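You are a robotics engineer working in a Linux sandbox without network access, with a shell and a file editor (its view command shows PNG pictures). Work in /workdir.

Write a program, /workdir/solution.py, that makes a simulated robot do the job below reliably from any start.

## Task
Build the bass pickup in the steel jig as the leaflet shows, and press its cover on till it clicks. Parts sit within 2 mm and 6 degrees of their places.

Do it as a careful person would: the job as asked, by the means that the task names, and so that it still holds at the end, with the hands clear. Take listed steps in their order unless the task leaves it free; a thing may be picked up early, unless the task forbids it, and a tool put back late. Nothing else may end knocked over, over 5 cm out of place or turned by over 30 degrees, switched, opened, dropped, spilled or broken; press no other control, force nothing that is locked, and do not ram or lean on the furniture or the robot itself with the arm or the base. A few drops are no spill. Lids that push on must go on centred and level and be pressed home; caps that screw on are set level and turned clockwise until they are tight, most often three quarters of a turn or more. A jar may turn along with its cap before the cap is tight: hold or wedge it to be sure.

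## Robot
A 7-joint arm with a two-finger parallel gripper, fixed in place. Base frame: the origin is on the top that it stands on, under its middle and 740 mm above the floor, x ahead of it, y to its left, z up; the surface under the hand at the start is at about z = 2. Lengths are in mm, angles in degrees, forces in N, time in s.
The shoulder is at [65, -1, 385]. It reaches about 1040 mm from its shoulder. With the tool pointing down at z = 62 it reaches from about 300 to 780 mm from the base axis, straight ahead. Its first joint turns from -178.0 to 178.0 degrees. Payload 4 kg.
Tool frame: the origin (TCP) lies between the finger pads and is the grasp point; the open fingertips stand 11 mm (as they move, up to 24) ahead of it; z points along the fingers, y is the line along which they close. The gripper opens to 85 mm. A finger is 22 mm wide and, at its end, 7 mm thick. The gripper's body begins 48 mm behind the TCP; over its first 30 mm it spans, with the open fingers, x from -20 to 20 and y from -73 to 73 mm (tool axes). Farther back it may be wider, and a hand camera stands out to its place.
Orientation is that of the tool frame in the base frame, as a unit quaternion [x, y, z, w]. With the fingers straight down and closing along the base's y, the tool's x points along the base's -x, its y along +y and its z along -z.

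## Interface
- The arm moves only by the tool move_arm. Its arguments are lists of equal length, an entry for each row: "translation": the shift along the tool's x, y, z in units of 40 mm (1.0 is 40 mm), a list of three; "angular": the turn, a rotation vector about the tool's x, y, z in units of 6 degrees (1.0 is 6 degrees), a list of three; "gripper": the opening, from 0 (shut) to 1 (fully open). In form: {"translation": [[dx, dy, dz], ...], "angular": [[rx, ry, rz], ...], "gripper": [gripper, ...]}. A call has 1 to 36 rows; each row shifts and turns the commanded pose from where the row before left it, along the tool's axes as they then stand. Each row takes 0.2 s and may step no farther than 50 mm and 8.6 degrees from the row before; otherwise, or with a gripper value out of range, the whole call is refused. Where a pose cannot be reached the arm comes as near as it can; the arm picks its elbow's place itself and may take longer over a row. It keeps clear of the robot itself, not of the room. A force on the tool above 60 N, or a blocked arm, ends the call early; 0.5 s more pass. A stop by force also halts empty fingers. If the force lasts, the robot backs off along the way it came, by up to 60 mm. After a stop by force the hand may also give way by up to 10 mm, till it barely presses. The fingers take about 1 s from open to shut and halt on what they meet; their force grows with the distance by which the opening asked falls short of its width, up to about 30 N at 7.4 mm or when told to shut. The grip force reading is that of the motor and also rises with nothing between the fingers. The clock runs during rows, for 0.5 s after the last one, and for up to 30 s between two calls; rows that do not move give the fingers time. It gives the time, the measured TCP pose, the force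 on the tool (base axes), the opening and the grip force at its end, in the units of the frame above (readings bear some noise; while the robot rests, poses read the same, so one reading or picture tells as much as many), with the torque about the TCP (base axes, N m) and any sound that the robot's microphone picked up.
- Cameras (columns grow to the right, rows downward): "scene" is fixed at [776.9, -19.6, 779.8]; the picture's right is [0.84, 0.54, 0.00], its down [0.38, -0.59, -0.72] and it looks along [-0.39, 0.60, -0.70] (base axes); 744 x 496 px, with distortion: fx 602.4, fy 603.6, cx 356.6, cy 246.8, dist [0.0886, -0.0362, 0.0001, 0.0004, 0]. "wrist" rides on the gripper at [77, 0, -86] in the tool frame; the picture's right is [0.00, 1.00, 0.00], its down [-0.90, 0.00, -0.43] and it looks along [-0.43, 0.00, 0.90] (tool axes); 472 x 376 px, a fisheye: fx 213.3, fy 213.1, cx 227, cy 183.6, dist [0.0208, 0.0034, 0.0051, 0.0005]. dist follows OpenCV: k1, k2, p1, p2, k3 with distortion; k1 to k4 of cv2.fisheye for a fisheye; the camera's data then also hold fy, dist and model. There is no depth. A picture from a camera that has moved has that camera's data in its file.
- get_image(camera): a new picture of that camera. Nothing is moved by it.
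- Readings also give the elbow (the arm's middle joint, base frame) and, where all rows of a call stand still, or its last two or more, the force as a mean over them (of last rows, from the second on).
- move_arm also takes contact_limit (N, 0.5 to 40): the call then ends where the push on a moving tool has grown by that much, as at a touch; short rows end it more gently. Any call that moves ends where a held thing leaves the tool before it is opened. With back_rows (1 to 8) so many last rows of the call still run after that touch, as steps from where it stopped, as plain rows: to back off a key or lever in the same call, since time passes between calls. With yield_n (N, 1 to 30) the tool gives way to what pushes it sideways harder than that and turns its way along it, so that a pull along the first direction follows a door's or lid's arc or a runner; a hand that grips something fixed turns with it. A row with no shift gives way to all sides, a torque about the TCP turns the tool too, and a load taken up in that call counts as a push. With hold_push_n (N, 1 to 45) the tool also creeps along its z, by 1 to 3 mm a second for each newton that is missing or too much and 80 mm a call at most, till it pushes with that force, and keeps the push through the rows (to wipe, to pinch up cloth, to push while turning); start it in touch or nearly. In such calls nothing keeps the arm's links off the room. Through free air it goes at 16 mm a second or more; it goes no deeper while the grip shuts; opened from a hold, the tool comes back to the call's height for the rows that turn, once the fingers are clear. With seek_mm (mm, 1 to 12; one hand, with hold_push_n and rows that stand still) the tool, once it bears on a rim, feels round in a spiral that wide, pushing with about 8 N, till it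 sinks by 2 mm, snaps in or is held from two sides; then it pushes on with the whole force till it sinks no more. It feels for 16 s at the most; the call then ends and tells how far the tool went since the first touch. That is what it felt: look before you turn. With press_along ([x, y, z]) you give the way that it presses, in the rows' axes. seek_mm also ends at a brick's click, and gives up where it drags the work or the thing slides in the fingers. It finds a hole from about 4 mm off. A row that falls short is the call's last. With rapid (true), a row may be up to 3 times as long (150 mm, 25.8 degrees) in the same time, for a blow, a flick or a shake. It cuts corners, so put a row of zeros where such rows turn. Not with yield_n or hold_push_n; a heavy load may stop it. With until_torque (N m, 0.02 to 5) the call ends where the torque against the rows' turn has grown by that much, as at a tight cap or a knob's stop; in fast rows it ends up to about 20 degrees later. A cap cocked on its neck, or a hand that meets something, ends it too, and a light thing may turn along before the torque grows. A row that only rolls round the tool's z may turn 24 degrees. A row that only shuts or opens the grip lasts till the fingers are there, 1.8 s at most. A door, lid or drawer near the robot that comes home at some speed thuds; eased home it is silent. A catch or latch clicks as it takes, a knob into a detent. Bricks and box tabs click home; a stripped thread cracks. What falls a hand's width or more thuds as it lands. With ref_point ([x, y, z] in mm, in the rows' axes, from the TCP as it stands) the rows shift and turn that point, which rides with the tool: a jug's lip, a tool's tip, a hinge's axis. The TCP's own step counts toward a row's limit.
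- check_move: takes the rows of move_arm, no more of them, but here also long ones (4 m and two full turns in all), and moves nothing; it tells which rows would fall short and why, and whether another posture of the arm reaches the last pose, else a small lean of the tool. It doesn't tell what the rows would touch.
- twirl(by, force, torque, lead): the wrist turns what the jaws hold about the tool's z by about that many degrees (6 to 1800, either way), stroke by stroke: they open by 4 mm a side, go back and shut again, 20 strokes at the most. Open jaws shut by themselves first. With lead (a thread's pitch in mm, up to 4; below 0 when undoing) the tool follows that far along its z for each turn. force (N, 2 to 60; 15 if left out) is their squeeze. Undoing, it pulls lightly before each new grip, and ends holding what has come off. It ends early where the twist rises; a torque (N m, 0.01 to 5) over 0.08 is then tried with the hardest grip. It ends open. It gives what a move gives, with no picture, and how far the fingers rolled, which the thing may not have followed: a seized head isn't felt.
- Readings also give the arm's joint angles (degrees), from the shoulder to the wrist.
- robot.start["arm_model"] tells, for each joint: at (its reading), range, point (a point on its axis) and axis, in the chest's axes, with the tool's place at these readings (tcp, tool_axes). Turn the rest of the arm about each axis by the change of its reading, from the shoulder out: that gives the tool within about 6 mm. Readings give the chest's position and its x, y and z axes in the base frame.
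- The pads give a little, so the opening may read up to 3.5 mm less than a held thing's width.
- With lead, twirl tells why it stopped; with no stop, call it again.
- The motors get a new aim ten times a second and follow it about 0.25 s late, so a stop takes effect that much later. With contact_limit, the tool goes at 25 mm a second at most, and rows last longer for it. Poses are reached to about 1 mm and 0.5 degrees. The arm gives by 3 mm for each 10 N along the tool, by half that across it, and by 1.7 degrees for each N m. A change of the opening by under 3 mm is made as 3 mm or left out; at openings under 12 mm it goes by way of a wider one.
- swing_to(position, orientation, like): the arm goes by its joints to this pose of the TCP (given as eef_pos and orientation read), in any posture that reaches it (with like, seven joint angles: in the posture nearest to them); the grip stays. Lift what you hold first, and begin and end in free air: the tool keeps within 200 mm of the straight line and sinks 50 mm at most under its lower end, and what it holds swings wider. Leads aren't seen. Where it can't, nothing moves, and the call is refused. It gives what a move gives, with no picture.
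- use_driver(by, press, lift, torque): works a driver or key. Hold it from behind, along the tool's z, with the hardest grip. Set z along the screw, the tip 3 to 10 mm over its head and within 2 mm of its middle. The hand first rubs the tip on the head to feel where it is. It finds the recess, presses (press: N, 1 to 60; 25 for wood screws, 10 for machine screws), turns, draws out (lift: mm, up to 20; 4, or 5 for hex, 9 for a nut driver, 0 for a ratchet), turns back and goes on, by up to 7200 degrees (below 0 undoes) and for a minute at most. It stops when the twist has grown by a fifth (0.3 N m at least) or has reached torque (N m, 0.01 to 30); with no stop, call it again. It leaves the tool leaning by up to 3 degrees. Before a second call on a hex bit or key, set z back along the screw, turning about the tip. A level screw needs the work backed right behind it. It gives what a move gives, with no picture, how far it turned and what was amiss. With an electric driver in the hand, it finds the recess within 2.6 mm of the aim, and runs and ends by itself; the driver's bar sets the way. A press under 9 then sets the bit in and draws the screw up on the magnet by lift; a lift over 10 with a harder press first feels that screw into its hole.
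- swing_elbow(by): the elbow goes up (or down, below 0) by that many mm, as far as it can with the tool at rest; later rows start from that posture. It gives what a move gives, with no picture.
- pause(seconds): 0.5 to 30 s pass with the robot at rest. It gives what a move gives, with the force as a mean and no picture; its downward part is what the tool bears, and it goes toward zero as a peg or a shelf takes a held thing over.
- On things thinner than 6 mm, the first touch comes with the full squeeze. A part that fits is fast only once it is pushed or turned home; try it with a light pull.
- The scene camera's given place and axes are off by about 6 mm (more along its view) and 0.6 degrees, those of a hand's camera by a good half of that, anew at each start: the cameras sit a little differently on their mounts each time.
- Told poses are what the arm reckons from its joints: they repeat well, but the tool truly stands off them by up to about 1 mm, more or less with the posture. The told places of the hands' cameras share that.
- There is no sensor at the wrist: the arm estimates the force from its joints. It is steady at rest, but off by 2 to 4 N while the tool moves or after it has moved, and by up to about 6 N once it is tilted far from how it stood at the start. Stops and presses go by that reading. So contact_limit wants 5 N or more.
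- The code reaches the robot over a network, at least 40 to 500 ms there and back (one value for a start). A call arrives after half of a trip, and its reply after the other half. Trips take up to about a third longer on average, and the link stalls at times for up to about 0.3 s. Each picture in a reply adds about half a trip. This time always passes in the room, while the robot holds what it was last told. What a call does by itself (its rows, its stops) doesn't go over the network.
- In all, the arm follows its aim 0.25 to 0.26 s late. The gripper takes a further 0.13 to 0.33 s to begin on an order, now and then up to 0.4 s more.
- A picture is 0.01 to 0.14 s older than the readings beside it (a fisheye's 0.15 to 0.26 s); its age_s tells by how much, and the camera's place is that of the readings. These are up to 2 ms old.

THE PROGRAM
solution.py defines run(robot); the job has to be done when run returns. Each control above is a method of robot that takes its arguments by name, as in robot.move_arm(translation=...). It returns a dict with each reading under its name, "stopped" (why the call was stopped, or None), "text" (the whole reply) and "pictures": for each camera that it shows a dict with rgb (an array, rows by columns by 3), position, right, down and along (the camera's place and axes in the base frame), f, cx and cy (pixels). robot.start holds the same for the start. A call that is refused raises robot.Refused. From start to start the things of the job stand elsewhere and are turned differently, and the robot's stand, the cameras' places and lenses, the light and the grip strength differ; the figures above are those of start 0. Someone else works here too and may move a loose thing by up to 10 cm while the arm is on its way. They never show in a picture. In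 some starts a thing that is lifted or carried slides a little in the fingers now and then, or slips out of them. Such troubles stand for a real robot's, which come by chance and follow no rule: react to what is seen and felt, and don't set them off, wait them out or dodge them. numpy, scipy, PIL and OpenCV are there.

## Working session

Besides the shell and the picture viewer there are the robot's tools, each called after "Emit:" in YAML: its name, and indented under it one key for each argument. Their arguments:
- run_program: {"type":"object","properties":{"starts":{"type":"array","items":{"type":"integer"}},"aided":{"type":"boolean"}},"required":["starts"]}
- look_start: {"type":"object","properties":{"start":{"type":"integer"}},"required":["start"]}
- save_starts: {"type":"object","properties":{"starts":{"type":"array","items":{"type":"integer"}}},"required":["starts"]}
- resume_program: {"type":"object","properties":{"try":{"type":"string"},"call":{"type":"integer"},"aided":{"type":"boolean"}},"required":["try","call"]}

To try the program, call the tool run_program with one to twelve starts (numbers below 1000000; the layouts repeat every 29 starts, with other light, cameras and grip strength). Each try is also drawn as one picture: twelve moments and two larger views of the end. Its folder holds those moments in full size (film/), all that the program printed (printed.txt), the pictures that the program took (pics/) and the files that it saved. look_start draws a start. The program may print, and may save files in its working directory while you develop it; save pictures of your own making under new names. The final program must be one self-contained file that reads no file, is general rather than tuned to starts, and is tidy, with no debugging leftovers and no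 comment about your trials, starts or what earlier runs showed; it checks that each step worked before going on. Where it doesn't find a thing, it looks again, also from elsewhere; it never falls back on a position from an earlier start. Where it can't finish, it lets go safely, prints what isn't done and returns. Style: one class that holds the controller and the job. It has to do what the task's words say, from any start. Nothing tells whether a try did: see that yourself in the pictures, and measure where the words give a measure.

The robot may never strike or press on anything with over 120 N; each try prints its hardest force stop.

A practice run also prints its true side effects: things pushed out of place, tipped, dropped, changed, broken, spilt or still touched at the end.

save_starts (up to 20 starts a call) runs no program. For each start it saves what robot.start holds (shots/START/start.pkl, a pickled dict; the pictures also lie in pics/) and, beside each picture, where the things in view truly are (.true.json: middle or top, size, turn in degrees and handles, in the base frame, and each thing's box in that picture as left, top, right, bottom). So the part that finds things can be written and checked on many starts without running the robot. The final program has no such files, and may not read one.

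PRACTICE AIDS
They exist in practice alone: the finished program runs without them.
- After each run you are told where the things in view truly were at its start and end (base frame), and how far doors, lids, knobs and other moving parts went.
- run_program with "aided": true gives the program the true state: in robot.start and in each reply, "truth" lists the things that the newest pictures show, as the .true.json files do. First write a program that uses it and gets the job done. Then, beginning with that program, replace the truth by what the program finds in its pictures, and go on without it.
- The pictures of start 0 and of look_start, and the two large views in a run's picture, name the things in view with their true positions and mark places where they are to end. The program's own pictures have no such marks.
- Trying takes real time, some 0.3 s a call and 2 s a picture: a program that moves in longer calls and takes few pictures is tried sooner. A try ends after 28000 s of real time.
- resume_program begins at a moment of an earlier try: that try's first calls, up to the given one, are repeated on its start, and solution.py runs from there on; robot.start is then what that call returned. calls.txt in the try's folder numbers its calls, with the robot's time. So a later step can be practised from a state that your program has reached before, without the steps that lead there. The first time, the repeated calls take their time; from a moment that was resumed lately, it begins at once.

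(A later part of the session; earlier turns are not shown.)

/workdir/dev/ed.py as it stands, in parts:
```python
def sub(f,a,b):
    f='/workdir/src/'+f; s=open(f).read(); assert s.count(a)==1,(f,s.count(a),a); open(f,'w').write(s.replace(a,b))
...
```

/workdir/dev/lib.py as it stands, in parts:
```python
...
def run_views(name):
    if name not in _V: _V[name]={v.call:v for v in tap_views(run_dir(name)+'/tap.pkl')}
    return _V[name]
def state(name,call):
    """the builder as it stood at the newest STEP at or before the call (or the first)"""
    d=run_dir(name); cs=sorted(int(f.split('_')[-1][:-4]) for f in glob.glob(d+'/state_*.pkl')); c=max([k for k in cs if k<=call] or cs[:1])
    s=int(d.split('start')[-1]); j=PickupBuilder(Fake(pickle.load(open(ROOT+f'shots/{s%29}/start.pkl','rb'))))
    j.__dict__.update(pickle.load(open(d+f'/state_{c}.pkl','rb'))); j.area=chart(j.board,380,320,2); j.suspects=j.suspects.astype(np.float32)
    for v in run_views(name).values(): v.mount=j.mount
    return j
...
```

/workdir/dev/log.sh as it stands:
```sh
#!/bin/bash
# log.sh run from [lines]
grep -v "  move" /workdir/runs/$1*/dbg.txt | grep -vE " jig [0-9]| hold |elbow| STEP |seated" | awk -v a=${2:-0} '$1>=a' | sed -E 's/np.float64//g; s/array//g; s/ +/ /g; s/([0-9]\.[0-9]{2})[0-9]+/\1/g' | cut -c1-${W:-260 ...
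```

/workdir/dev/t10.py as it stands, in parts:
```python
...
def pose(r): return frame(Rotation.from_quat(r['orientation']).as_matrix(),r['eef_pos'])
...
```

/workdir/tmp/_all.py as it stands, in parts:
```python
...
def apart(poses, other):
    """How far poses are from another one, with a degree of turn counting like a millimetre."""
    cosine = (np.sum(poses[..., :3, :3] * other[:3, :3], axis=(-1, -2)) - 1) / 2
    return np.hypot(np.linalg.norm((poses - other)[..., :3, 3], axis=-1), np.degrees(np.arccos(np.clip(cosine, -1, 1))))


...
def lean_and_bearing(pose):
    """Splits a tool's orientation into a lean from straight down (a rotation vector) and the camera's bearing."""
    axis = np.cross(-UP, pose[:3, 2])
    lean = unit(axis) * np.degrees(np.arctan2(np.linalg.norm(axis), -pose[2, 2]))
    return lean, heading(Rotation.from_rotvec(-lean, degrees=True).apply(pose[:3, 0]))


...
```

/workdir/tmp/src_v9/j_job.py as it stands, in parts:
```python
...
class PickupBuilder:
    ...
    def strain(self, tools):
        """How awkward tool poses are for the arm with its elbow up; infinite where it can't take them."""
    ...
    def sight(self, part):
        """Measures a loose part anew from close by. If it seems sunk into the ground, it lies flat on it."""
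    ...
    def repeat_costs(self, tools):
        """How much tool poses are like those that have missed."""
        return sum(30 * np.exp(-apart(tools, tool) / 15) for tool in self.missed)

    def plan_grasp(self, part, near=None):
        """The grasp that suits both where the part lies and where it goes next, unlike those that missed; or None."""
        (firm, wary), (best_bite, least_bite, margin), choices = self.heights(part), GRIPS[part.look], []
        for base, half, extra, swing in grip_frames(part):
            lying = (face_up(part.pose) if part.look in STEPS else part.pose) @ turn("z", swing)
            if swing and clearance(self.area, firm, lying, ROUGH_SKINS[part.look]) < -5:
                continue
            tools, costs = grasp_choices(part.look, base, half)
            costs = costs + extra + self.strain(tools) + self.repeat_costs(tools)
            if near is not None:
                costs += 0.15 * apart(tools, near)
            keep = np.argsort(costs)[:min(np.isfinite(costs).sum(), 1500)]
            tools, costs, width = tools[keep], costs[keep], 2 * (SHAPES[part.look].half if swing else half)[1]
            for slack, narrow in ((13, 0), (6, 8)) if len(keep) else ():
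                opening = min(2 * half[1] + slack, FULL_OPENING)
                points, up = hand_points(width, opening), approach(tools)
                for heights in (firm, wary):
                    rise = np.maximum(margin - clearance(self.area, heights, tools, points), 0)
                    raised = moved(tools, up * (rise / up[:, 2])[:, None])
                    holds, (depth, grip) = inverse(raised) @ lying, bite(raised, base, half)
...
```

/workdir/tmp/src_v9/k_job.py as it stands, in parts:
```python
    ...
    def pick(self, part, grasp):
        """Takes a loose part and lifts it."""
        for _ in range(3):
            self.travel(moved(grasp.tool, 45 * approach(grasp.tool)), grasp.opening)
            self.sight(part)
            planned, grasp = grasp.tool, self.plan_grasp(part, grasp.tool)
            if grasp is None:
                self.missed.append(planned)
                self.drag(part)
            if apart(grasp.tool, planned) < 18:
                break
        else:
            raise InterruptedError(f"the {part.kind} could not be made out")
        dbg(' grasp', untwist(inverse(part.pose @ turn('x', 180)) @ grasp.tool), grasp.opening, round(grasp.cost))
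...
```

```bash
cd /workdir; for r in 036_start215 033_start170 033_start171 035_start200 035_start199; do echo == $r; W=150 dev/log.sh $r 90 200 | awk '/sighted pole|grasp/{a[$2]=$0} /seat pole/{ if ($7>11.5) {if(!p){print a["sighted"];print a["grasp"]}; print; p=1} else {if(p)print; p=0}} /SETB|park/{if(p)print}'; done
```

```text
== 036_start215
142 sighted pole 0.7 [-0.28 0.47 -0.03 0.78 0.91 -0. ]
142 grasp [ 0. 0. -26.1 0. -0. 75. ] 22.5 14
150 seat pole drop 9.2 gap 13.8 [ 0.48 -1.24 13.82 -0.15 -0.13 -0.36]
154 seat pole drop 9.2 gap 13.4 [ 0.68 -0.68 13.39 -0.22 -0.15 0.13]
158 seat pole drop 9.2 gap 13.4 [ 1.58 -0.92 13.36 -0.29 -0.17 0.17]
162 seat pole drop 9.2 gap 8.0 [-0.91 0.31 8. 0.01 -0.1 -0.16]
182 sighted pole 0.57 [ 0.33 1.15 -0.04 0.78 -0.79 0. ]
182 grasp [ 0.35 0.61 -26.96 2.62 -4.53 59.96] 22.5 17
190 seat pole drop 8.8 gap 13.6 [ 0.65 -0.63 13.59 -0.14 0.04 -0.19]
194 seat pole drop 8.8 gap 11.8 [-0.37 0.24 11.81 -0.18 0.05 -0.18]
198 seat pole drop 8.8 gap 12.3 [ 0.44 0.62 12.28 0.33 0.22 -0.07]
202 seat pole drop 8.8 gap 11.9 [-1.05 0.08 11.89 0.18 0.15 -0.01]
206 seat pole drop 8.8 gap 7.7 [-0.21 1.17 7.69 0.13 0.16 -0.12]
== 033_start170
127 sighted pole 0.59 [ 0.02 -0.02 -0.08 1.44 -2.45 0. ]
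127 grasp [ 0. 0. -26.1 0. -0. 105. ] 22.5 7
135 seat pole drop 4.9 gap 11.9 [ 0.23 -0.17 11.9 0.28 -0.54 0.18]
139 seat pole drop 4.9 gap 12.4 [ 0.05 -0.01 12.39 0.04 -0.18 -0.15]
143 seat pole drop 4.9 gap 3.2 [ 0.58 -0.69 3.14 -0.08 -0.14 -0.14]
163 sighted pole 0.77 [-0.97 -0.01 -0.03 -0.36 2.23 -0. ]
163 grasp [ 0.35 0.61 -26.96 2.62 -4.53 59.96] 22.5 10
171 seat pole drop 5.2 gap 12.5 [-0.11 0.28 12.47 -0.04 -0.03 -0.23]
175 seat pole drop 5.2 gap 12.3 [-0.17 0.12 12.32 -0.16 -0.13 -0.25]
179 seat pole drop 5.2 gap 3.6 [ 1.05 0.57 3.61 0.14 -0.19 0.02]
199 sighted pole 0.66 [ 0.13 -0.39 -0.08 1.23 -1.61 0. ]
199 grasp [ 0. 0. -26.1 -0. -0. 120. ] 22.5 7
207 seat pole drop 4.3 gap 12.1 [ 0.2 0.48 12.12 0.11 -0.13 -0.13]
211 seat pole drop 8.8 gap 12.7 [ 0.25 0.31 12.65 0.06 -0.27 -0.13]
215 seat pole drop 8.8 gap 7.0 [ 1.29 -0.24 7. 0.13 -0.21 -0.08]
221 sighted pole 0.59 [ 0.48 0.36 -0.06 2.6 -2.18 -0. ]
221 grasp [ 0.71 1.24 -27.64 5.24 -9.07 59.84] 22.5 18
229 seat pole drop 9.4 gap 11.8 [ 0.74 -0.45 11.8 -0.13 -0.11 0.23]
233 seat pole drop 9.4 gap 11.2 [ 0.33 -0.43 11.23 0.02 0.24 -0.09]
== 033_start171
116 sighted pole 0.75 [-1.04 -0.35 -0.07 -1.4 2.97 -0. ]
116 grasp [ 0. 0. -26.1 -0. -0. 60. ] 22.5 9
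124 seat pole drop 4.0 gap 11.8 [ 0.08 -0.4 11.81 0.09 -0.12 0.27]
128 seat pole drop 4.0 gap 11.6 [ 0.33 -0.54 11.58 -0.22 -0.14 -0.01]
132 seat pole drop 4.0 gap 2.3 [ 0.63 -0.69 2.29 -0.19 -0.19 0.2 ]
138 sighted pole 0.79 [-0.39 0.72 -0.02 -0.46 0.14 0. ]
138 grasp [ -0.18 0.68 -26.96 4.58 -3.52 104.92] 22.5 10
146 seat pole drop 4.9 gap 13.4 [-0.22 0.31 13.42 -0. 0.15 0.18]
150 seat pole drop 4.9 gap 13.0 [-0.11 0.05 12.99 0.05 0.13 0.17]
154 seat pole drop 4.9 gap 3.6 [1.1 0.27 3.58 0.1 0.12 0.24]
216 sighted pole 0.67 [-0.71 0.41 -0.07 1.52 0.63 0. ]
216 grasp [ -0. -0. -26.1 0. -0. 60. ] 22.5 15
224 seat pole drop 9.4 gap 13.2 [-0.43 -0.33 13.2 0.02 0.07 0.11]
228 seat pole drop 9.4 gap 12.8 [-0.31 -0.46 12.83 -0.03 -0.03 0.12]
232 seat pole drop 9.4 gap 7.7 [ 0.78 -0.11 7.7 0.1 0.02 0.11]
== 035_start200
177 sighted pole 0.72 [-0.33 -0.05 -0.09 0.95 0.76 0. ]
177 grasp [ 0. 0. -26.1 -0. 0. -150. ] 22.5 7
185 seat pole drop 5.0 gap 13.0 [-0.46 -0.33 12.95 -0.14 0.09 0. ]
189 seat pole drop 5.0 gap 11.9 [ 0.46 -0.32 11.94 -0.16 -0.08 0.29]
193 seat pole drop 5.0 gap 4.1 [ 0.65 -0.27 4.14 -0.05 -0. -0.13]
199 sighted pole 0.78 [-1.21 0.18 -0.02 -0.98 2.38 0. ]
199 grasp [ -0. 0. -26.1 -0. -0. 60. ] 22.5 9
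207 seat pole drop 9.1 gap 12.5 [-0.46 -0.28 12.46 -0.03 -0.13 0.29]
211 seat pole drop 9.1 gap 11.9 [-0.36 -0.37 11.92 -0.02 -0. -0.26]
215 seat pole drop 9.1 gap 7.6 [ 0.57 -0.04 7.64 0.03 -0. -0.24]
221 sighted pole 0.71 [-0.33 0.81 0.01 0.93 0.89 -0. ]
221 grasp [ -0.18 0.68 -26.96 4.58 -3.52 104.92] 22.5 10
229 seat pole drop 5.7 gap 12.1 [ 0.64 -0.42 12.1 -0.04 -0.27 -0.14]
233 seat pole drop 5.7 gap 3.9 [ 0.61 -0.14 3.94 0.04 -0.29 -0.14]
== 035_start199
163 sighted pole 0.69 [-0.31 0.64 -0.05 -0.35 2.92 0. ]
163 grasp [ 0.71 1.24 -27.64 5.24 -9.07 59.84] 22.5 14
171 seat pole drop 4.1 gap 13.2 [ 0.13 -0.24 13.2 0.12 0.02 -0.16]
175 seat pole drop 8.0 gap 11.3 [-0.61 0.38 11.34 0.2 0.07 -0.09]
163 sighted pole 0.69 [-0.31 0.64 -0.05 -0.35 2.92 0. ]
163 grasp [ 0.71 1.24 -27.64 5.24 -9.07 59.84] 22.5 14
179 seat pole drop 8.0 gap 13.5 [ 1.51 0.46 13.51 0.18 0.08 -0.07]
183 seat pole drop 7.4 gap 5.6 [-1.37 0.35 5.59 0.18 0.1 -0.03]
```

Emit:
run_program:
  starts: [223,224,225,226,227,228,229,230,231,232,233,234]
  aided: false

```text
start 223: the program ran to its end; ended at 475 s after 272 calls; force stops 0; side effects: none; picture: runs/037_start223/film.png
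truly, at the start (base frame, mm): pickup jig middle [413.0, 604.0, 23.0], turned 46.0 degrees; bar magnet middle [245.0, 415.0, 21.0], turned 90.0 degrees; base plate middle [192.0, 628.0, 19.0], turned -177.0 degrees; wound coil middle [400.0, 745.0, 17.0], turned 90.0 degrees; wound coil middle [308.0, 728.0, 17.0], turned 23.0 degrees; pole piece middle [288.0, 474.0, 20.0], turned -26.0 degrees; pole piece middle [202.0, 521.0, 20.0], turned -3.0 degrees; pole piece middle [453.0, 429.0, 12.0], turned -170.0 degrees; pole piece middle [222.0, 323.0, 12.0], turned 46.0 degrees; pole piece middle [184.0, 567.0, 12.0], turned -32.0 degrees; pole piece middle [402.0, 332.0, 7.0], turned -180.0 degrees; pole piece middle [211.0, 419.0, 20.0], turned 97.0 degrees; pole piece middle [334.0, 330.0, 7.0], turned 180.0 degrees; bass pickup cover middle [176.0, 731.0, 15.0], turned 110.0 degrees; orange duster middle [230.0, 218.0, 22.0], its own corners [[181.0, 186.0, 1.0], [155.0, 258.0, 3.0], [275.0, 188.0, 31.0], [295.0, 145.0, 1.0]], 20% lying open; blue job board middle [315.0, 580.0, 10.0], turned 90.0 degrees
truly, at the end (base frame, mm): pickup jig middle [413.0, 604.0, 23.0], turned 46.0 degrees; base plate middle [414.0, 604.0, 34.0], turned 46.0 degrees; pole piece middle [413.0, 619.0, 38.0], turned -42.0 degrees; pole piece middle [400.0, 606.0, 38.0], turned -30.0 degrees; pole piece middle [442.0, 618.0, 38.0], turned -125.0 degrees; pole piece middle [416.0, 591.0, 38.0], turned 122.0 degrees; pole piece middle [429.0, 604.0, 38.0], turned -43.0 degrees; pole piece middle [387.0, 592.0, 38.0], turned 148.0 degrees; pole piece middle [426.0, 633.0, 38.0], turned -21.0 degrees; pole piece middle [402.0, 577.0, 38.0], turned 172.0 degrees; bass pickup cover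 middle [414.0, 604.0, 38.0], turned 46.0 degrees; blue job board middle [315.0, 580.0, 10.0], turned 90.0 degrees; polish bottle middle [380.0, 280.0, 52.0], turned 90.0 degrees; fret oil bottle middle [449.0, 280.0, 43.0], turned 90.0 degrees; maple caddy middle [315.0, 958.0, 13.0], turned 90.0 degrees; pick tin middle [372.0, 205.0, 30.0], turned 90.0 degrees
The pickup is built and its cover has clicked.

start 224: the program ran to its end; ended at 458 s after 253 calls; force stops 0; side effects: none; picture: runs/037_start224/film.png
truly, at the start (base frame, mm): pickup jig middle [345.0, 580.0, 23.0], turned 90.0 degrees; bar magnet middle [245.0, 415.0, 21.0], turned 90.0 degrees; base plate middle [233.0, 580.0, 24.0], turned 90.0 degrees; wound coil middle [442.0, 667.0, 15.0], turned 175.0 degrees; wound coil middle [375.0, 805.0, 17.0], turned 178.0 degrees; pole piece middle [248.0, 349.0, 20.0], turned 179.0 degrees; pole piece middle [295.0, 427.0, 20.0], turned -120.0 degrees; pole piece middle [180.0, 555.0, 12.0], turned 53.0 degrees; pole piece middle [354.0, 473.0, 20.0], turned -112.0 degrees; pole piece middle [420.0, 607.0, 20.0], turned 106.0 degrees; pole piece middle [443.0, 366.0, 12.0], turned -51.0 degrees; pole piece middle [320.0, 461.0, 20.0], turned 37.0 degrees; pole piece middle [269.0, 674.0, 20.0], turned 115.0 degrees; bass pickup cover middle [254.0, 785.0, 18.0], turned 76.0 degrees; polish bottle middle [380.0, 280.0, 52.0], turned 90.0 degrees; fret oil bottle middle [449.0, 280.0, 43.0], turned 90.0 degrees
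truly, at the end (base frame, mm): pickup jig middle [345.0, 580.0, 23.0], turned 90.0 degrees; base plate middle [345.0, 581.0, 34.0], turned 90.0 degrees; pole piece middle [335.0, 553.0, 38.0], turned 148.0 degrees; pole piece middle [357.0, 591.0, 38.0], turned -84.0 degrees; pole piece middle [356.0, 553.0, 38.0], turned 47.0 degrees; pole piece middle [334.0, 610.0, 38.0], turned -73.0 degrees; pole piece middle [335.0, 572.0, 38.0], turned 118.0 degrees; pole piece middle [356.0, 610.0, 38.0], turned -17.0 degrees; pole piece middle [335.0, 591.0, 38.0], turned 72.0 degrees; pole piece middle [357.0, 572.0, 38.0], turned 121.0 degrees; bass pickup cover middle [345.0, 581.0, 38.0], turned 90.0 degrees; blue job board middle [315.0, 580.0, 10.0], turned 90.0 degrees; polish bottle middle [380.0, 280.0, 52.0], turned 90.0 degrees; fret oil bottle middle [449.0, 280.0, 43.0], turned 90.0 degrees; pick tin middle [372.0, 205.0, 30.0], turned 90.0 degrees; orange duster middle [230.0, 218.0, 22.0], its own corners [[181.0, 186.0, 1.0], [155.0, 258.0, 3.0], [275.0, 188.0, 31.0], [295.0, 145.0, 1.0]], 20% lying open
The pickup is built and its cover has clicked.

start 225: the program ran to its end; ended at 419 s after 229 calls; force stops 0; side effects: none; picture: runs/037_start225/film.png
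truly, at the start (base frame, mm): pickup jig middle [422.0, 573.0, 23.0], turned -2.0 degrees; bar magnet middle [295.0, 365.0, 21.0], turned 90.0 degrees; base plate middle [234.0, 460.0, 15.0], turned -3.0 degrees; wound coil middle [487.0, 672.0, 16.0], turned -46.0 degrees; wound coil middle [378.0, 730.0, 17.0], turned -61.0 degrees; pole piece middle [338.0, 425.0, 20.0], turned -124.0 degrees; pole piece middle [298.0, 279.0, 12.0], turned 107.0 degrees; pole piece middle [331.0, 725.0, 20.0], turned 174.0 degrees; pole piece middle [359.0, 634.0, 20.0], turned -43.0 degrees; pole piece middle [478.0, 400.0, 20.0], turned 128.0 degrees; pole piece middle [477.0, 501.0, 20.0], turned 126.0 degrees; pole piece middle [350.0, 275.0, 12.0], turned -86.0 degrees; pole piece middle [313.0, 651.0, 20.0], turned -52.0 degrees; bass pickup cover middle [273.0, 578.0, 18.0], turned 11.0 degrees; polish bottle middle [430.0, 230.0, 52.0], turned 90.0 degrees; fret oil bottle middle [499.0, 230.0, 43.0], turned 90.0 degrees
truly, at the end (base frame, mm): pickup jig middle [422.0, 573.0, 23.0], turned -2.0 degrees; base plate middle [423.0, 573.0, 34.0], turned 178.0 degrees; pole piece middle [433.0, 584.0, 38.0], turned 175.0 degrees; pole piece middle [451.0, 562.0, 38.0], turned -29.0 degrees; pole piece middle [452.0, 583.0, 38.0], turned 167.0 degrees; pole piece middle [413.0, 563.0, 38.0], turned -74.0 degrees; pole piece middle [414.0, 585.0, 38.0], turned 74.0 degrees; pole piece middle [432.0, 562.0, 38.0], turned 138.0 degrees; pole piece middle [393.0, 564.0, 38.0], turned 162.0 degrees; pole piece middle [395.0, 585.0, 38.0], turned -104.0 degrees; bass pickup cover middle [423.0, 573.0, 38.0], turned -2.0 degrees; blue job board middle [365.0, 530.0, 10.0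], turned 90.0 degrees; polish bottle middle [430.0, 230.0, 52.0], turned 90.0 degrees; fret oil bottle middle [499.0, 230.0, 43.0], turned 90.0 degrees; maple caddy middle [365.0, 908.0, 13.0], turned 90.0 degrees; pick tin middle [422.0, 155.0, 30.0], turned 90.0 degrees
The pickup is built and its cover has clicked.

start 226: the program ran to its end; ended at 517 s after 250 calls; force stops 0; side effects: none; picture: runs/037_start226/film.png
truly, at the start (base frame, mm): pickup jig middle [445.0, 430.0, 23.0], turned 90.0 degrees; bar magnet middle [345.0, 265.0, 21.0], turned 90.0 degrees; base plate middle [333.0, 430.0, 24.0], turned 90.0 degrees; wound coil middle [449.0, 569.0, 17.0], turned 134.0 degrees; wound coil middle [547.0, 485.0, 14.0], turned -14.0 degrees; pole piece middle [414.0, 238.0, 20.0], turned 139.0 degrees; pole piece middle [280.0, 443.0, 12.0], turned -142.0 degrees; pole piece middle [530.0, 345.0, 20.0], turned 116.0 degrees; pole piece middle [388.0, 528.0, 20.0], turned -125.0 degrees; pole piece middle [279.0, 509.0, 12.0], turned -178.0 degrees; pole piece middle [547.0, 258.0, 12.0], turned 58.0 degrees; pole piece middle [358.0, 199.0, 20.0], turned 82.0 degrees; pole piece middle [377.0, 330.0, 20.0], turned -143.0 degrees; bass pickup cover middle [278.0, 593.0, 15.0], turned -99.0 degrees; fret oil bottle middle [549.0, 130.0, 43.0], turned 90.0 degrees; polish bottle middle [480.0, 130.0, 52.0], turned 90.0 degrees
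truly, at the end (base frame, mm): pickup jig middle [446.0, 430.0, 23.0], turned 90.0 degrees; base plate middle [446.0, 430.0, 34.0], turned 90.0 degrees; pole piece middle [457.0, 402.0, 38.0], turned -179.0 degrees; pole piece middle [435.0, 421.0, 38.0], turned -105.0 degrees; pole piece middle [435.0, 402.0, 38.0], turned 177.0 degrees; pole piece middle [457.0, 422.0, 38.0], turned -161.0 degrees; pole piece middle [435.0, 459.0, 38.0], turned 175.0 degrees; pole piece middle [456.0, 441.0, 38.0], turned 80.0 degrees; pole piece middle [456.0, 460.0, 38.0], turned 51.0 degrees; pole piece middle [435.0, 440.0, 38.0], turned -105.0 degrees; bass pickup cover middle [446.0, 430.0, 38.0], turned -90.0 degrees; blue job board middle [415.0, 430.0, 10.0], turned 90.0 degrees; polish bottle middle [480.0, 130.0, 52.0], turned 90.0 degrees; fret oil bottle middle [549.0, 130.0, 43.0], turned 90.0 degrees; pick tin middle [472.0, 55.0, 30.0], turned 90.0 degrees; orange duster middle [330.0, 68.0, 22.0], its own corners [[281.0, 36.0, 1.0], [255.0, 108.0, 3.0], [375.0, 38.0, 31.0], [395.0, -5.0, 1.0]], 20% lying open
Setback: the coil is not where it was.
The pickup is built and its cover has clicked.

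start 227: the program ran to its end; ended at 406 s after 229 calls; force stops 0; side effects: none; picture: runs/037_start227/film.png
truly, at the start (base frame, mm): pickup jig middle [345.0, 530.0, 23.0], turned 90.0 degrees; bar magnet middle [245.0, 365.0, 21.0], turned 90.0 degrees; base plate middle [178.0, 511.0, 18.0], turned -23.0 degrees; wound coil middle [441.0, 555.0, 15.0], turned 140.0 degrees; wound coil middle [183.0, 639.0, 14.0], turned 165.0 degrees; pole piece middle [240.0, 289.0, 12.0], turned 37.0 degrees; pole piece middle [412.0, 444.0, 20.0], turned -18.0 degrees; pole piece middle [354.0, 284.0, 12.0], turned -124.0 degrees; pole piece middle [254.0, 446.0, 20.0], turned 8.0 degrees; pole piece middle [224.0, 577.0, 20.0], turned -73.0 degrees; pole piece middle [290.0, 430.0, 20.0], turned -142.0 degrees; pole piece middle [180.0, 356.0, 12.0], turned -113.0 degrees; pole piece middle [323.0, 415.0, 20.0], turned -6.0 degrees; bass pickup cover middle [389.0, 711.0, 18.0], turned 82.0 degrees; wax jar middle [449.0, 155.0, 25.0], turned 90.0 degrees; fret oil bottle middle [449.0, 230.0, 43.0], turned 90.0 degrees
truly, at the end (base frame, mm): pickup jig middle [345.0, 530.0, 23.0], turned 90.0 degrees; base plate middle [345.0, 531.0, 34.0], turned -90.0 degrees; pole piece middle [335.0, 521.0, 38.0], turned -6.0 degrees; pole piece middle [356.0, 540.0, 38.0], turned 16.0 degrees; pole piece middle [356.0, 559.0, 38.0], turned -94.0 degrees; pole piece middle [335.0, 503.0, 38.0], turned -25.0 degrees; pole piece middle [334.0, 560.0, 38.0], turned -69.0 degrees; pole piece middle [356.0, 521.0, 38.0], turned -108.0 degrees; pole piece middle [356.0, 503.0, 38.0], turned -104.0 degrees; pole piece middle [335.0, 540.0, 38.0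], turned 23.0 degrees; bass pickup cover middle [345.0, 531.0, 38.0], turned 90.0 degrees; blue job board middle [315.0, 530.0, 10.0], turned 90.0 degrees; polish bottle middle [380.0, 230.0, 52.0], turned 90.0 degrees; fret oil bottle middle [449.0, 230.0, 43.0], turned 90.0 degrees; pick tin middle [372.0, 155.0, 30.0], turned 90.0 degrees; orange duster middle [230.0, 168.0, 22.0], its own corners [[181.0, 136.0, 1.0], [155.0, 208.0, 3.0], [275.0, 138.0, 31.0], [295.0, 95.0, 1.0]], 20% lying open
The pickup is built and its cover has clicked.

start 228: the program ran to its end; ended at 490 s after 234 calls; force stops 0; side effects: none; picture: runs/037_start228/film.png
truly, at the start (base frame, mm): pickup jig middle [366.0, 553.0, 23.0], turned -124.0 degrees; bar magnet middle [245.0, 365.0, 21.0], turned 90.0 degrees; base plate middle [196.0, 560.0, 19.0], turned -40.0 degrees; wound coil middle [400.0, 695.0, 17.0], turned 90.0 degrees; wound coil middle [334.0, 748.0, 17.0], turned 93.0 degrees; pole piece middle [341.0, 444.0, 20.0], turned -95.0 degrees; pole piece middle [198.0, 439.0, 20.0], turned -15.0 degrees; pole piece middle [283.0, 346.0, 20.0], turned -114.0 degrees; pole piece middle [429.0, 413.0, 20.0], turned 178.0 degrees; pole piece middle [397.0, 445.0, 20.0], turned -170.0 degrees; pole piece middle [388.0, 272.0, 12.0], turned -4.0 degrees; pole piece middle [198.0, 410.0, 20.0], turned 84.0 degrees; pole piece middle [371.0, 407.0, 20.0], turned 124.0 degrees; bass pickup cover middle [246.0, 716.0, 18.0], turned 93.0 degrees; fret oil bottle middle [449.0, 230.0, 43.0], turned 90.0 degrees; wax jar middle [449.0, 155.0, 25.0], turned 90.0 degrees
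truly, at the end (base frame, mm): pickup jig middle [366.0, 554.0, 23.0], turned -124.0 degrees; base plate middle [367.0, 554.0, 34.0], turned -124.0 degrees; pole piece middle [360.0, 525.0, 38.0], turned -107.0 degrees; pole piece middle [392.0, 572.0, 38.0], turned -16.0 degrees; pole piece middle [370.0, 541.0, 38.0], turned -113.0 degrees; pole piece middle [342.0, 537.0, 38.0], turned -94.0 degrees; pole piece middle [353.0, 553.0, 38.0], turned -170.0 degrees; pole piece middle [374.0, 584.0, 38.0], turned 23.0 degrees; pole piece middle [381.0, 557.0, 38.0], turned 67.0 degrees; pole piece middle [363.0, 568.0, 38.0], turned 130.0 degrees; bass pickup cover middle [367.0, 554.0, 38.0], turned 56.0 degrees; blue job board middle [315.0, 530.0, 10.0], turned 90.0 degrees; polish bottle middle [380.0, 230.0, 52.0], turned 90.0 degrees; fret oil bottle middle [449.0, 230.0, 43.0], turned 90.0 degrees; maple caddy middle [315.0, 908.0, 13.0], turned 90.0 degrees; leaflet middle [-49.0, 540.0, 133.0], turned 90.0 degrees
The pickup is built and its cover has clicked.

start 229: the program ran to its end; ended at 455 s after 253 calls; force stops 0; side effects: none; picture: runs/037_start229/film.png
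truly, at the start (base frame, mm): pickup jig middle [430.0, 502.0, 23.0], turned -102.0 degrees; bar magnet middle [295.0, 365.0, 21.0], turned 90.0 degrees; base plate middle [283.0, 530.0, 24.0], turned 90.0 degrees; wound coil middle [489.0, 693.0, 15.0], turned -134.0 degrees; wound coil middle [367.0, 720.0, 17.0], turned 152.0 degrees; pole piece middle [348.0, 458.0, 20.0], turned -92.0 degrees; pole piece middle [341.0, 403.0, 20.0], turned 53.0 degrees; pole piece middle [333.0, 604.0, 20.0], turned 122.0 degrees; pole piece middle [253.0, 357.0, 20.0], turned -13.0 degrees; pole piece middle [479.0, 317.0, 20.0], turned 68.0 degrees; pole piece middle [230.0, 569.0, 12.0], turned -136.0 degrees; pole piece middle [346.0, 283.0, 12.0], turned -67.0 degrees; pole piece middle [373.0, 337.0, 20.0], turned -82.0 degrees; bass pickup cover middle [260.0, 723.0, 18.0], turned 141.0 degrees; leaflet middle [-54.0, 615.0, 133.0], turned 78.0 degrees
truly, at the end (base frame, mm): pickup jig middle [430.0, 502.0, 23.0], turned -102.0 degrees; base plate middle [431.0, 502.0, 34.0], turned 78.0 degrees; pole piece middle [422.0, 514.0, 38.0], turned -75.0 degrees; pole piece middle [426.0, 533.0, 38.0], turned 61.0 degrees; pole piece middle [418.0, 496.0, 38.0], turned 135.0 degrees; pole piece middle [447.0, 528.0, 38.0], turned -70.0 degrees; pole piece middle [415.0, 477.0, 38.0], turned 98.0 degrees; pole piece middle [444.0, 510.0, 38.0], turned -164.0 degrees; pole piece middle [440.0, 491.0, 38.0], turned -91.0 degrees; pole piece middle [436.0, 473.0, 38.0], turned -84.0 degrees; bass pickup cover middle [431.0, 502.0, 38.0], turned 79.0 degrees; blue job board middle [365.0, 530.0, 10.0], turned 90.0 degrees; polish bottle middle [430.0, 230.0, 52.0],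 turned 90.0 degrees; fret oil bottle middle [499.0, 230.0, 43.0], turned 90.0 degrees; pick tin middle [422.0, 155.0, 30.0], turned 90.0 degrees; wax jar middle [499.0, 155.0, 25.0], turned 90.0 degrees
The pickup is built and its cover has clicked.

start 230: the program ran to its end; ended at 403 s after 230 calls; force stops 0; side effects: none; picture: runs/037_start230/film.png
truly, at the start (base frame, mm): pickup jig middle [429.0, 405.0, 23.0], turned 115.0 degrees; bar magnet middle [345.0, 265.0, 21.0], turned 90.0 degrees; base plate middle [294.0, 398.0, 18.0], turned -120.0 degrees; wound coil middle [527.0, 572.0, 17.0], turned 110.0 degrees; wound coil middle [448.0, 633.0, 17.0], turned -101.0 degrees; pole piece middle [276.0, 312.0, 12.0], turned 137.0 degrees; pole piece middle [513.0, 173.0, 12.0], turned -146.0 degrees; pole piece middle [551.0, 303.0, 12.0], turned -16.0 degrees; pole piece middle [471.0, 520.0, 20.0], turned -69.0 degrees; pole piece middle [432.0, 217.0, 20.0], turned -77.0 degrees; pole piece middle [426.0, 567.0, 20.0], turned -154.0 degrees; pole piece middle [387.0, 236.0, 20.0], turned -9.0 degrees; pole piece middle [548.0, 385.0, 12.0], turned -168.0 degrees; bass pickup cover middle [323.0, 546.0, 18.0], turned -149.0 degrees; leaflet middle [-48.0, 527.0, 133.0], turned 87.0 degrees; blue job board middle [415.0, 430.0, 10.0], turned 90.0 degrees
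truly, at the end (base frame, mm): pickup jig middle [429.0, 405.0, 23.0], turned 115.0 degrees; base plate middle [430.0, 405.0, 34.0], turned -65.0 degrees; pole piece middle [452.0, 384.0, 38.0], turned 133.0 degrees; pole piece middle [428.0, 436.0, 38.0], turned -121.0 degrees; pole piece middle [444.0, 402.0, 38.0], turned 70.0 degrees; pole piece middle [425.0, 392.0, 38.0], turned -89.0 degrees; pole piece middle [408.0, 427.0, 38.0], turned -74.0 degrees; pole piece middle [416.0, 409.0, 38.0], turned -156.0 degrees; pole piece middle [436.0, 419.0, 38.0], turned 74.0 degrees; pole piece middle [432.0, 375.0, 38.0], turned -176.0 degrees; bass pickup cover middle [430.0, 405.0, 38.0], turned -64.0 degrees; blue job board middle [415.0, 430.0, 10.0], turned 90.0 degrees; polish bottle middle [480.0, 130.0, 52.0], turned 90.0 degrees; fret oil bottle middle [549.0, 130.0, 43.0], turned 90.0 degrees; pick tin middle [472.0, 55.0, 30.0], turned 90.0 degrees; orange duster middle [330.0, 68.0, 22.0], its own corners [[281.0, 36.0, 1.0], [255.0, 108.0, 3.0], [375.0, 38.0, 31.0], [395.0, -5.0, 1.0]], 20% lying open
The pickup is built and its cover has clicked.

start 231: the program ran to its end; ended at 458 s after 251 calls; force stops 0; side effects: none; picture: runs/037_start231/film.png
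truly, at the start (base frame, mm): pickup jig middle [345.0, 580.0, 23.0], turned 90.0 degrees; bar magnet middle [245.0, 415.0, 21.0], turned 90.0 degrees; base plate middle [234.0, 536.0, 23.0], turned 62.0 degrees; wound coil middle [194.0, 813.0, 16.0], turned -21.0 degrees; wound coil middle [195.0, 709.0, 16.0], turned -67.0 degrees; pole piece middle [314.0, 357.0, 20.0], turned -10.0 degrees; pole piece middle [338.0, 674.0, 20.0], turned 10.0 degrees; pole piece middle [185.0, 453.0, 7.0], turned -90.0 degrees; pole piece middle [259.0, 328.0, 12.0], turned 153.0 degrees; pole piece middle [416.0, 531.0, 20.0], turned 38.0 degrees; pole piece middle [427.0, 493.0, 20.0], turned -136.0 degrees; pole piece middle [428.0, 587.0, 20.0], turned 115.0 degrees; pole piece middle [449.0, 368.0, 12.0], turned -73.0 degrees; bass pickup cover middle [298.0, 772.0, 18.0], turned 115.0 degrees; leaflet middle [-89.0, 550.0, 133.0], turned 86.0 degrees; orange duster middle [230.0, 218.0, 22.0], its own corners [[181.0, 186.0, 1.0], [155.0, 258.0, 3.0], [275.0, 188.0, 31.0], [295.0, 145.0, 1.0]], 20% lying open
truly, at the end (base frame, mm): pickup jig middle [345.0, 580.0, 23.0], turned 90.0 degrees; base plate middle [345.0, 581.0, 34.0], turned 90.0 degrees; pole piece middle [334.0, 591.0, 38.0], turned -41.0 degrees; pole piece middle [356.0, 610.0, 38.0], turned 11.0 degrees; pole piece middle [334.0, 610.0, 38.0], turned -155.0 degrees; pole piece middle [335.0, 552.0, 38.0], turned 74.0 degrees; pole piece middle [356.0, 552.0, 38.0], turned 40.0 degrees; pole piece middle [356.0, 591.0, 38.0], turned -101.0 degrees; pole piece middle [356.0, 571.0, 38.0], turned 146.0 degrees; pole piece middle [334.0, 572.0, 38.0], turned -62.0 degrees; bass pickup cover middle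 [345.0, 581.0, 38.0], turned 90.0 degrees; blue job board middle [315.0, 580.0, 10.0], turned 90.0 degrees; polish bottle middle [380.0, 280.0, 52.0], turned 90.0 degrees; fret oil bottle middle [449.0, 280.0, 43.0], turned 90.0 degrees; pick tin middle [372.0, 205.0, 30.0], turned 90.0 degrees; maple caddy middle [315.0, 958.0, 13.0], turned 90.0 degrees
The pickup is built and its cover has clicked.

start 232: the program ran to its end; ended at 435 s after 240 calls; force stops 0; side effects: none; picture: runs/037_start232/film.png
truly, at the start (base frame, mm): pickup jig middle [365.0, 486.0, 23.0], turned 146.0 degrees; bar magnet middle [245.0, 315.0, 21.0], turned 90.0 degrees; base plate middle [233.0, 480.0, 24.0], turned 90.0 degrees; wound coil middle [436.0, 701.0, 16.0], turned 17.0 degrees; wound coil middle [323.0, 625.0, 17.0], turned 89.0 degrees; pole piece middle [305.0, 340.0, 20.0], turned 25.0 degrees; pole piece middle [182.0, 336.0, 12.0], turned 28.0 degrees; pole piece middle [334.0, 381.0, 20.0], turned -100.0 degrees; pole piece middle [455.0, 323.0, 12.0], turned -50.0 degrees; pole piece middle [232.0, 389.0, 20.0], turned 140.0 degrees; pole piece middle [206.0, 226.0, 7.0], turned -178.0 degrees; pole piece middle [176.0, 522.0, 12.0], turned 165.0 degrees; pole piece middle [454.0, 251.0, 12.0], turned 80.0 degrees; bass pickup cover middle [175.0, 644.0, 15.0], turned -57.0 degrees; polish bottle middle [380.0, 180.0, 52.0], turned 90.0 degrees; blue job board middle [315.0, 480.0, 10.0], turned 90.0 degrees
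truly, at the end (base frame, mm): pickup jig middle [365.0, 486.0, 23.0], turned 146.0 degrees; base plate middle [366.0, 487.0, 34.0], turned 146.0 degrees; pole piece middle [352.0, 483.0, 38.0], turned 62.0 degrees; pole piece middle [384.0, 462.0, 38.0], turned 21.0 degrees; pole piece middle [349.0, 512.0, 38.0], turned -41.0 degrees; pole piece middle [380.0, 490.0, 38.0], turned -138.0 degrees; pole piece middle [368.0, 472.0, 38.0], turned 159.0 degrees; pole piece middle [337.0, 494.0, 38.0], turned -140.0 degrees; pole piece middle [396.0, 480.0, 38.0], turned 140.0 degrees; pole piece middle [364.0, 501.0, 38.0], turned 15.0 degrees; bass pickup cover middle [366.0, 487.0, 38.0], turned -34.0 degrees; blue job board middle [315.0, 480.0, 10.0], turned 90.0 degrees; polish bottle middle [380.0, 180.0, 52.0], turned 90.0 degrees; fret oil bottle middle [449.0, 180.0, 43.0], turned 90.0 degrees; pick tin middle [372.0, 105.0, 30.0], turned 90.0 degrees; maple caddy middle [315.0, 858.0, 13.0], turned 90.0 degrees
The pickup is built and its cover has clicked.

start 233: the program ran to its end; ended at 588 s after 282 calls; force stops 0; side effects: none; picture: runs/037_start233/film.png
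truly, at the start (base frame, mm): pickup jig middle [345.0, 480.0, 23.0], turned 90.0 degrees; bar magnet middle [245.0, 315.0, 21.0], turned 90.0 degrees; base plate middle [233.0, 480.0, 24.0], turned 90.0 degrees; wound coil middle [438.0, 659.0, 16.0], turned 46.0 degrees; wound coil middle [444.0, 438.0, 14.0], turned 68.0 degrees; pole piece middle [254.0, 385.0, 20.0], turned -66.0 degrees; pole piece middle [455.0, 281.0, 12.0], turned 13.0 degrees; pole piece middle [445.0, 317.0, 7.0], turned 90.0 degrees; pole piece middle [292.0, 330.0, 20.0], turned -1.0 degrees; pole piece middle [314.0, 599.0, 20.0], turned -79.0 degrees; pole piece middle [300.0, 626.0, 20.0], turned -150.0 degrees; pole piece middle [392.0, 284.0, 20.0], turned -9.0 degrees; pole piece middle [355.0, 224.0, 12.0], turned 62.0 degrees; bass pickup cover middle [193.0, 614.0, 17.0], turned 139.0 degrees; blue job board middle [315.0, 480.0, 10.0], turned 90.0 degrees; polish bottle middle [380.0, 180.0, 52.0], turned 90.0 degrees
truly, at the end (base frame, mm): pickup jig middle [345.0, 480.0, 23.0], turned 90.0 degrees; base plate middle [345.0, 480.0, 34.0], turned 90.0 degrees; pole piece middle [335.0, 508.0, 38.0], turned -77.0 degrees; pole piece middle [356.0, 489.0, 38.0], turned 51.0 degrees; pole piece middle [356.0, 451.0, 38.0], turned 81.0 degrees; pole piece middle [356.0, 508.0, 38.0], turned -41.0 degrees; pole piece middle [334.0, 470.0, 38.0], turned -43.0 degrees; pole piece middle [335.0, 489.0, 38.0], turned -129.0 degrees; pole piece middle [356.0, 470.0, 38.0], turned 32.0 degrees; pole piece middle [335.0, 451.0, 38.0], turned 56.0 degrees; bass pickup cover middle [345.0, 480.0, 38.0], turned 90.0 degrees; blue job board middle [315.0, 480.0, 10.0], turned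 90.0 degrees; polish bottle middle [380.0, 180.0, 52.0], turned 90.0 degrees; fret oil bottle middle [449.0, 180.0, 43.0], turned 90.0 degrees; pick tin middle [372.0, 105.0, 30.0], turned 90.0 degrees; orange duster middle [230.0, 118.0, 22.0], its own corners [[181.0, 86.0, 1.0], [155.0, 158.0, 3.0], [275.0, 88.0, 31.0], [295.0, 45.0, 1.0]], 20% lying open
Setback: the pole could not be made out.
The pickup is built and its cover has clicked.

start 234: the program ran to its end; ended at 501 s after 277 calls; force stops 0; side effects: none; picture: runs/037_start234/film.png
truly, at the start (base frame, mm): pickup jig middle [548.0, 131.0, 23.0], turned 45.0 degrees; bar magnet middle [361.0, 85.0, 21.0], turned 45.0 degrees; base plate middle [425.0, 215.0, 21.0], turned 121.0 degrees; wound coil middle [778.0, 212.0, 14.0], turned -91.0 degrees; wound coil middle [654.0, 101.0, 15.0], turned -69.0 degrees; pole piece middle [554.0, -10.0, 12.0], turned 128.0 degrees; pole piece middle [324.0, 108.0, 20.0], turned -115.0 degrees; pole piece middle [310.0, 45.0, 20.0], turned -147.0 degrees; pole piece middle [379.0, 158.0, 20.0], turned 117.0 degrees; pole piece middle [576.0, 8.0, 12.0], turned 136.0 degrees; pole piece middle [541.0, 261.0, 20.0], turned -48.0 degrees; pole piece middle [367.0, 30.0, 20.0], turned 156.0 degrees; pole piece middle [461.0, -17.0, 20.0], turned -121.0 degrees; bass pickup cover middle [677.0, 311.0, 18.0], turned -28.0 degrees; polish bottle middle [361.0, -106.0, 52.0], turned 45.0 degrees; fret oil bottle middle [409.0, -155.0, 43.0], turned 45.0 degrees
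truly, at the end (base frame, mm): pickup jig middle [548.0, 131.0, 23.0], turned 45.0 degrees; base plate middle [549.0, 131.0, 34.0], turned 45.0 degrees; pole piece middle [536.0, 103.0, 38.0], turned 150.0 degrees; pole piece middle [548.0, 146.0, 38.0], turned -86.0 degrees; pole piece middle [534.0, 133.0, 38.0], turned -132.0 degrees; pole piece middle [521.0, 119.0, 38.0], turned 74.0 degrees; pole piece middle [549.0, 117.0, 38.0], turned -179.0 degrees; pole piece middle [563.0, 130.0, 38.0], turned -30.0 degrees; pole piece middle [561.0, 159.0, 38.0], turned 174.0 degrees; pole piece middle [576.0, 144.0, 38.0], turned -78.0 degrees; bass pickup cover middle [549.0, 131.0, 38.0], turned 45.0 degrees; blue job board middle [527.0, 152.0, 10.0], turned 45.0 degrees; polish bottle middle [361.0, -106.0, 52.0], turned 45.0 degrees; fret oil bottle middle [409.0, -155.0, 43.0], turned 45.0 degrees; pick tin middle [302.0, -153.0, 30.0], turned 45.0 degrees; orange duster middle [211.0, -44.0, 22.0], its own corners [[154.0, -32.0, 1.0], [186.0, 38.0, 3.0], [221.0, -96.0, 31.0], [205.0, -142.0, 1.0]], 20% lying open
Setback: the fingers missed the coil.
The pickup is built and its cover has clicked.
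```

```bash
cd /workdir; W=200 dev/log.sh 037_start233 24 200 | grep -B8 -A8 SETBACK; echo; W=200 dev/log.sh 037_start234 24 200 | grep -B3 -A8 SETBACK; grep -B8 "SETBACK" runs/037_start234/dbg.txt | cut -c1-250;  W=200 dev/log.sh 037_start226 24 200 | grep -B2 -A3 SETBACK
```

```text
170 felt -0.4 0.2
173 sighted pole 0.74 [-0.66 -0.45 -0.05 0.6 1.49 0. ]
173 grasp [ 0.18 0.68 -26.96 3.27 -4.26 74.95] 22.5 16
181 seat pole drop 8.0 gap 6.3 [ 0.59 0.21 6.28 -0.13 0.15 0.1 ]
184 felt -0.7 -0.1
187 sighted pole 0.5 [-0.3 -0.17 -0.04 1.4 0.19 0. ]
190 sighted pole 0.58 [-0.32 0.62 -0.1 -0.09 0.89 0. ]
193 sighted pole 0.54 [ 0.08 -0.28 -0.05 0.95 0.64 0. ]
193 SETBACK the pole could not be made out
212 survey cover 192,614,17 t8 0.79; pole 354,224,11 t1 0.50; lying pole 446,315,7 t0 0.52;
221 on jig pole [-117. -101. 3.] t1 s0.24 m0.23; lying pole [-24. 14. 30.] t0 s0.35 m0.18; lying pole [-17. 14. 30.] t0 s0.36 m0.18; pole [27. 12. 33.] t15 s0.40 m0.15; lying pole [ 14. -13. 37.] t0 s
224 sighted pole 0.57 [-0.25 0.24 -0.02 0.83 0.5 -0. ]
224 grasp [ 7.9 2.12 -28.12 1.96 -14.91 14.91] 22.5 33
232 seat pole drop 4.9 gap 3.7 [ 0.13 0.02 3.66 -0.02 -0.21 -0.13]
235 felt -0.2 0.4
238 sighted lying pole 0.79 [ 2.02 -0.99 0.27 -0. -0.07 0.34]
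238 grasp [ -10.99 0. -22.62 -46.59 0. -173.87] 22.5 5

78 felt -0.7 -0.2
82 sighted coil 0.83 [-0.27 -0.62 -0.58 0.94 -0.28 -0.77]
82 grasp [ 0. -3.33 -24.66 -8. -0. -0. ] 33.8 71
88 SETBACK the fingers missed the coil
107 survey cover 677,311,18 t0 0.72; pole 554,-9,12 t2 0.64; pole 379,158,19 t2 0.59; pole 576,8,12 t2 0.58; pole 309,45,19 t2 0.58; pole 540,261,18 t1 0.56; pole 323,107,19 t2 0.55; coil 793,213,10 t
116 on jig coil [ 0. -12. 20.] t0 s0.31 m0.25; lying coil [ 2. 10. 38.] t86 s0.29 m0.17; lying coil [ -1. -11. 25.] t88 s0.23 m0.14; coil [ 17. -14. 31.] t40 s0.26 m0.08;
119 sighted coil 0.62 [-1.81 -0.42 -0.98 -0.41 1.15 -0.41]
119 grasp [ -3.75 -1.72 -22.24 38.75 6.1 174.79] 33.8 73
123 park [666.49 222.97 38.38] (([20.33, 15.06, -0. ]), (-44.08)) 0.0
130 sighted coil 0.77 [ 0.64 0.4 1.04 0.36 -0.28 0.77]
130 grasp [ 0. -0. -24.89 0. 0. -180. ] 33.8 12
140 seat coil drop 6.2 gap 5.7 [ 0.49 -0.17 5.43 0.33 -0.32 0.07]
82  sighted coil 0.83 [-0.27 -0.62 -0.58  0.94 -0.28 -0.77]
82  grasp [  0.    -3.33 -24.66  -8.    -0.    -0.  ] 33.8 71
83   move 3 [775.39 208.75  53.26] [-0.04  0.37 -0.72 -0.13  0.11  0.05] [  9  80 -16  30  10  64  72] 150.1 34.0 [0.3, 2.1, 1.4]   
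84   move 6 [776.46 208.72  39.81] [ 0.05 -0.14  0.91 -0.13  0.11  0.05] [ 10  81 -16  29  10  63  72] 151.8 34.0 [0.6, 1.2, 1.3]   
85   move 1 [776.44 208.77  39.53] [ 0.06 -0.32 -0.29 -0.09  0.08  0.04] [ 10  81 -16  29  10  63  72] 153.4 0.0 [0.5, 1.4, 1.3]  stopped in row 1: the held thing left the tool; the commande 
86   move 1 [776.44 208.77  39.53] [ 0.14 -0.33 -0.18 -0.01  0.15  0.13] [ 10  81 -16  29  10  63  72] 154.2 0.0 [0.6, 1.2, 1.3]   
87   move 1 [776.34 208.81  39.58] [ 0.12 -0.13 -0.21 -0.01  0.11  0.09] [ 10  81 -16  29  10  63  72] 155.7 34.0 [0.6, 1.2, 1.3]   
88   move 6 [773.11 208.94  79.52] [-0.15  0.19  0.12 -0.01  0.07  0.06] [  9  77 -16  31  10  65  72] 157.6 34.0 [0.4, 0.2, 1.7]   
88 SETBACK the fingers missed the coil
60 felt -1.3 -0.5
63 sighted coil 0.05 [-0.6 -0.3 -0. -0.06 -0.47 -1.18]
63 SETBACK the coil is not where it was
82 survey cover 277,593,14 t9 0.73; coil 373,579,16 t1 0.73; coil 546,486,15 t8 0.64; pole 277,510,11 t4 0.67; pole 358,199,18 t1 0.65; pole 377,331,19 t1 0.65; pole 547,259,12 t0 0.64; pole 279,444,1
85 sighted coil 0.88 [-0.17 0.77 0.64 -0.06 -0.27 0.01]
85 grasp [ 0. 0. -24.89 0. -0. 0. ] 33.8 4
```

```bash
cd /workdir/dev; cat > e_tmp.py <<'E'
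from ed import *
sub('k_job.py','''        """Takes a loose part and lifts it."""
        for _ in range(3):
''','''        """Takes a loose part and lifts it. It is measured from over the grasp, which is changed ever less readily."""
        for loyalty in (0.15, 1, 3):
''')
sub('k_job.py','''self.plan_grasp(part, grasp.tool)''','''self.plan_grasp(part, grasp.tool, loyalty)''')
sub('j_job.py','''    def plan_grasp(self, part, near=None):
        """The grasp that suits both where the part lies and where it goes next, unlike those that missed; or None."""
''','''    def plan_grasp(self, part, earlier=np.eye(4), loyalty=0.0):
        """The grasp that suits both where the part lies and where it goes next, or None if there is no room.

        It is unlike those that missed and, by the weight of loyalty, like an earlier choice of the tool's pose.
        """
''')
sub('j_job.py','''            costs = costs + extra + self.strain(tools) + self.repeat_costs(tools)
            if near is not None:
                costs += 0.15 * apart(tools, near)
''','''            costs = costs + extra + self.strain(tools) + self.repeat_costs(tools) + loyalty * apart(tools, earlier)
''')
E
python e_tmp.py; awk 'length>120' ../src/*.py | grep -v dbg; cat > t_tmp.py <<'E'
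from lib import *
np.set_printoptions(precision=1,suppress=True,linewidth=200)
V=run_views('037_start233'); j=state('037_start233',185); p=[p for p in j.loose if p.kind=='pole'][0]; print(p.pose[:3,3])
g=j.plan_grasp(p)
for c,loy in ((187,.15),(190,1),(193,3)):
    j.look=lambda: V[c]; j.sight(p); h=j.plan_grasp(p,g.tool,loy); k=j.plan_grasp(p,g.tool,.15); print(round(apart(h.tool,g.tool)),round(h.cost),lean_and_bearing(h.tool),'| old',round(apart(k.tool,g.tool)),round(k.cost)); g=h
E
python t_tmp.py; cd ..; python build.py dev
```

```text
[354.9 224.7  11.3]
34 31 (array([-29.3, -13. ,   0. ]), np.float64(114.03723263217445)) | old 34 31
18 53 (array([-22.4,  -4.3,   0. ]), np.float64(98.88551216396941)) | old 21 36
1 40 (array([-23.4,  -3.7,   0. ]), np.float64(98.99523078926886)) | old 19 29
dev 1662 lines
```

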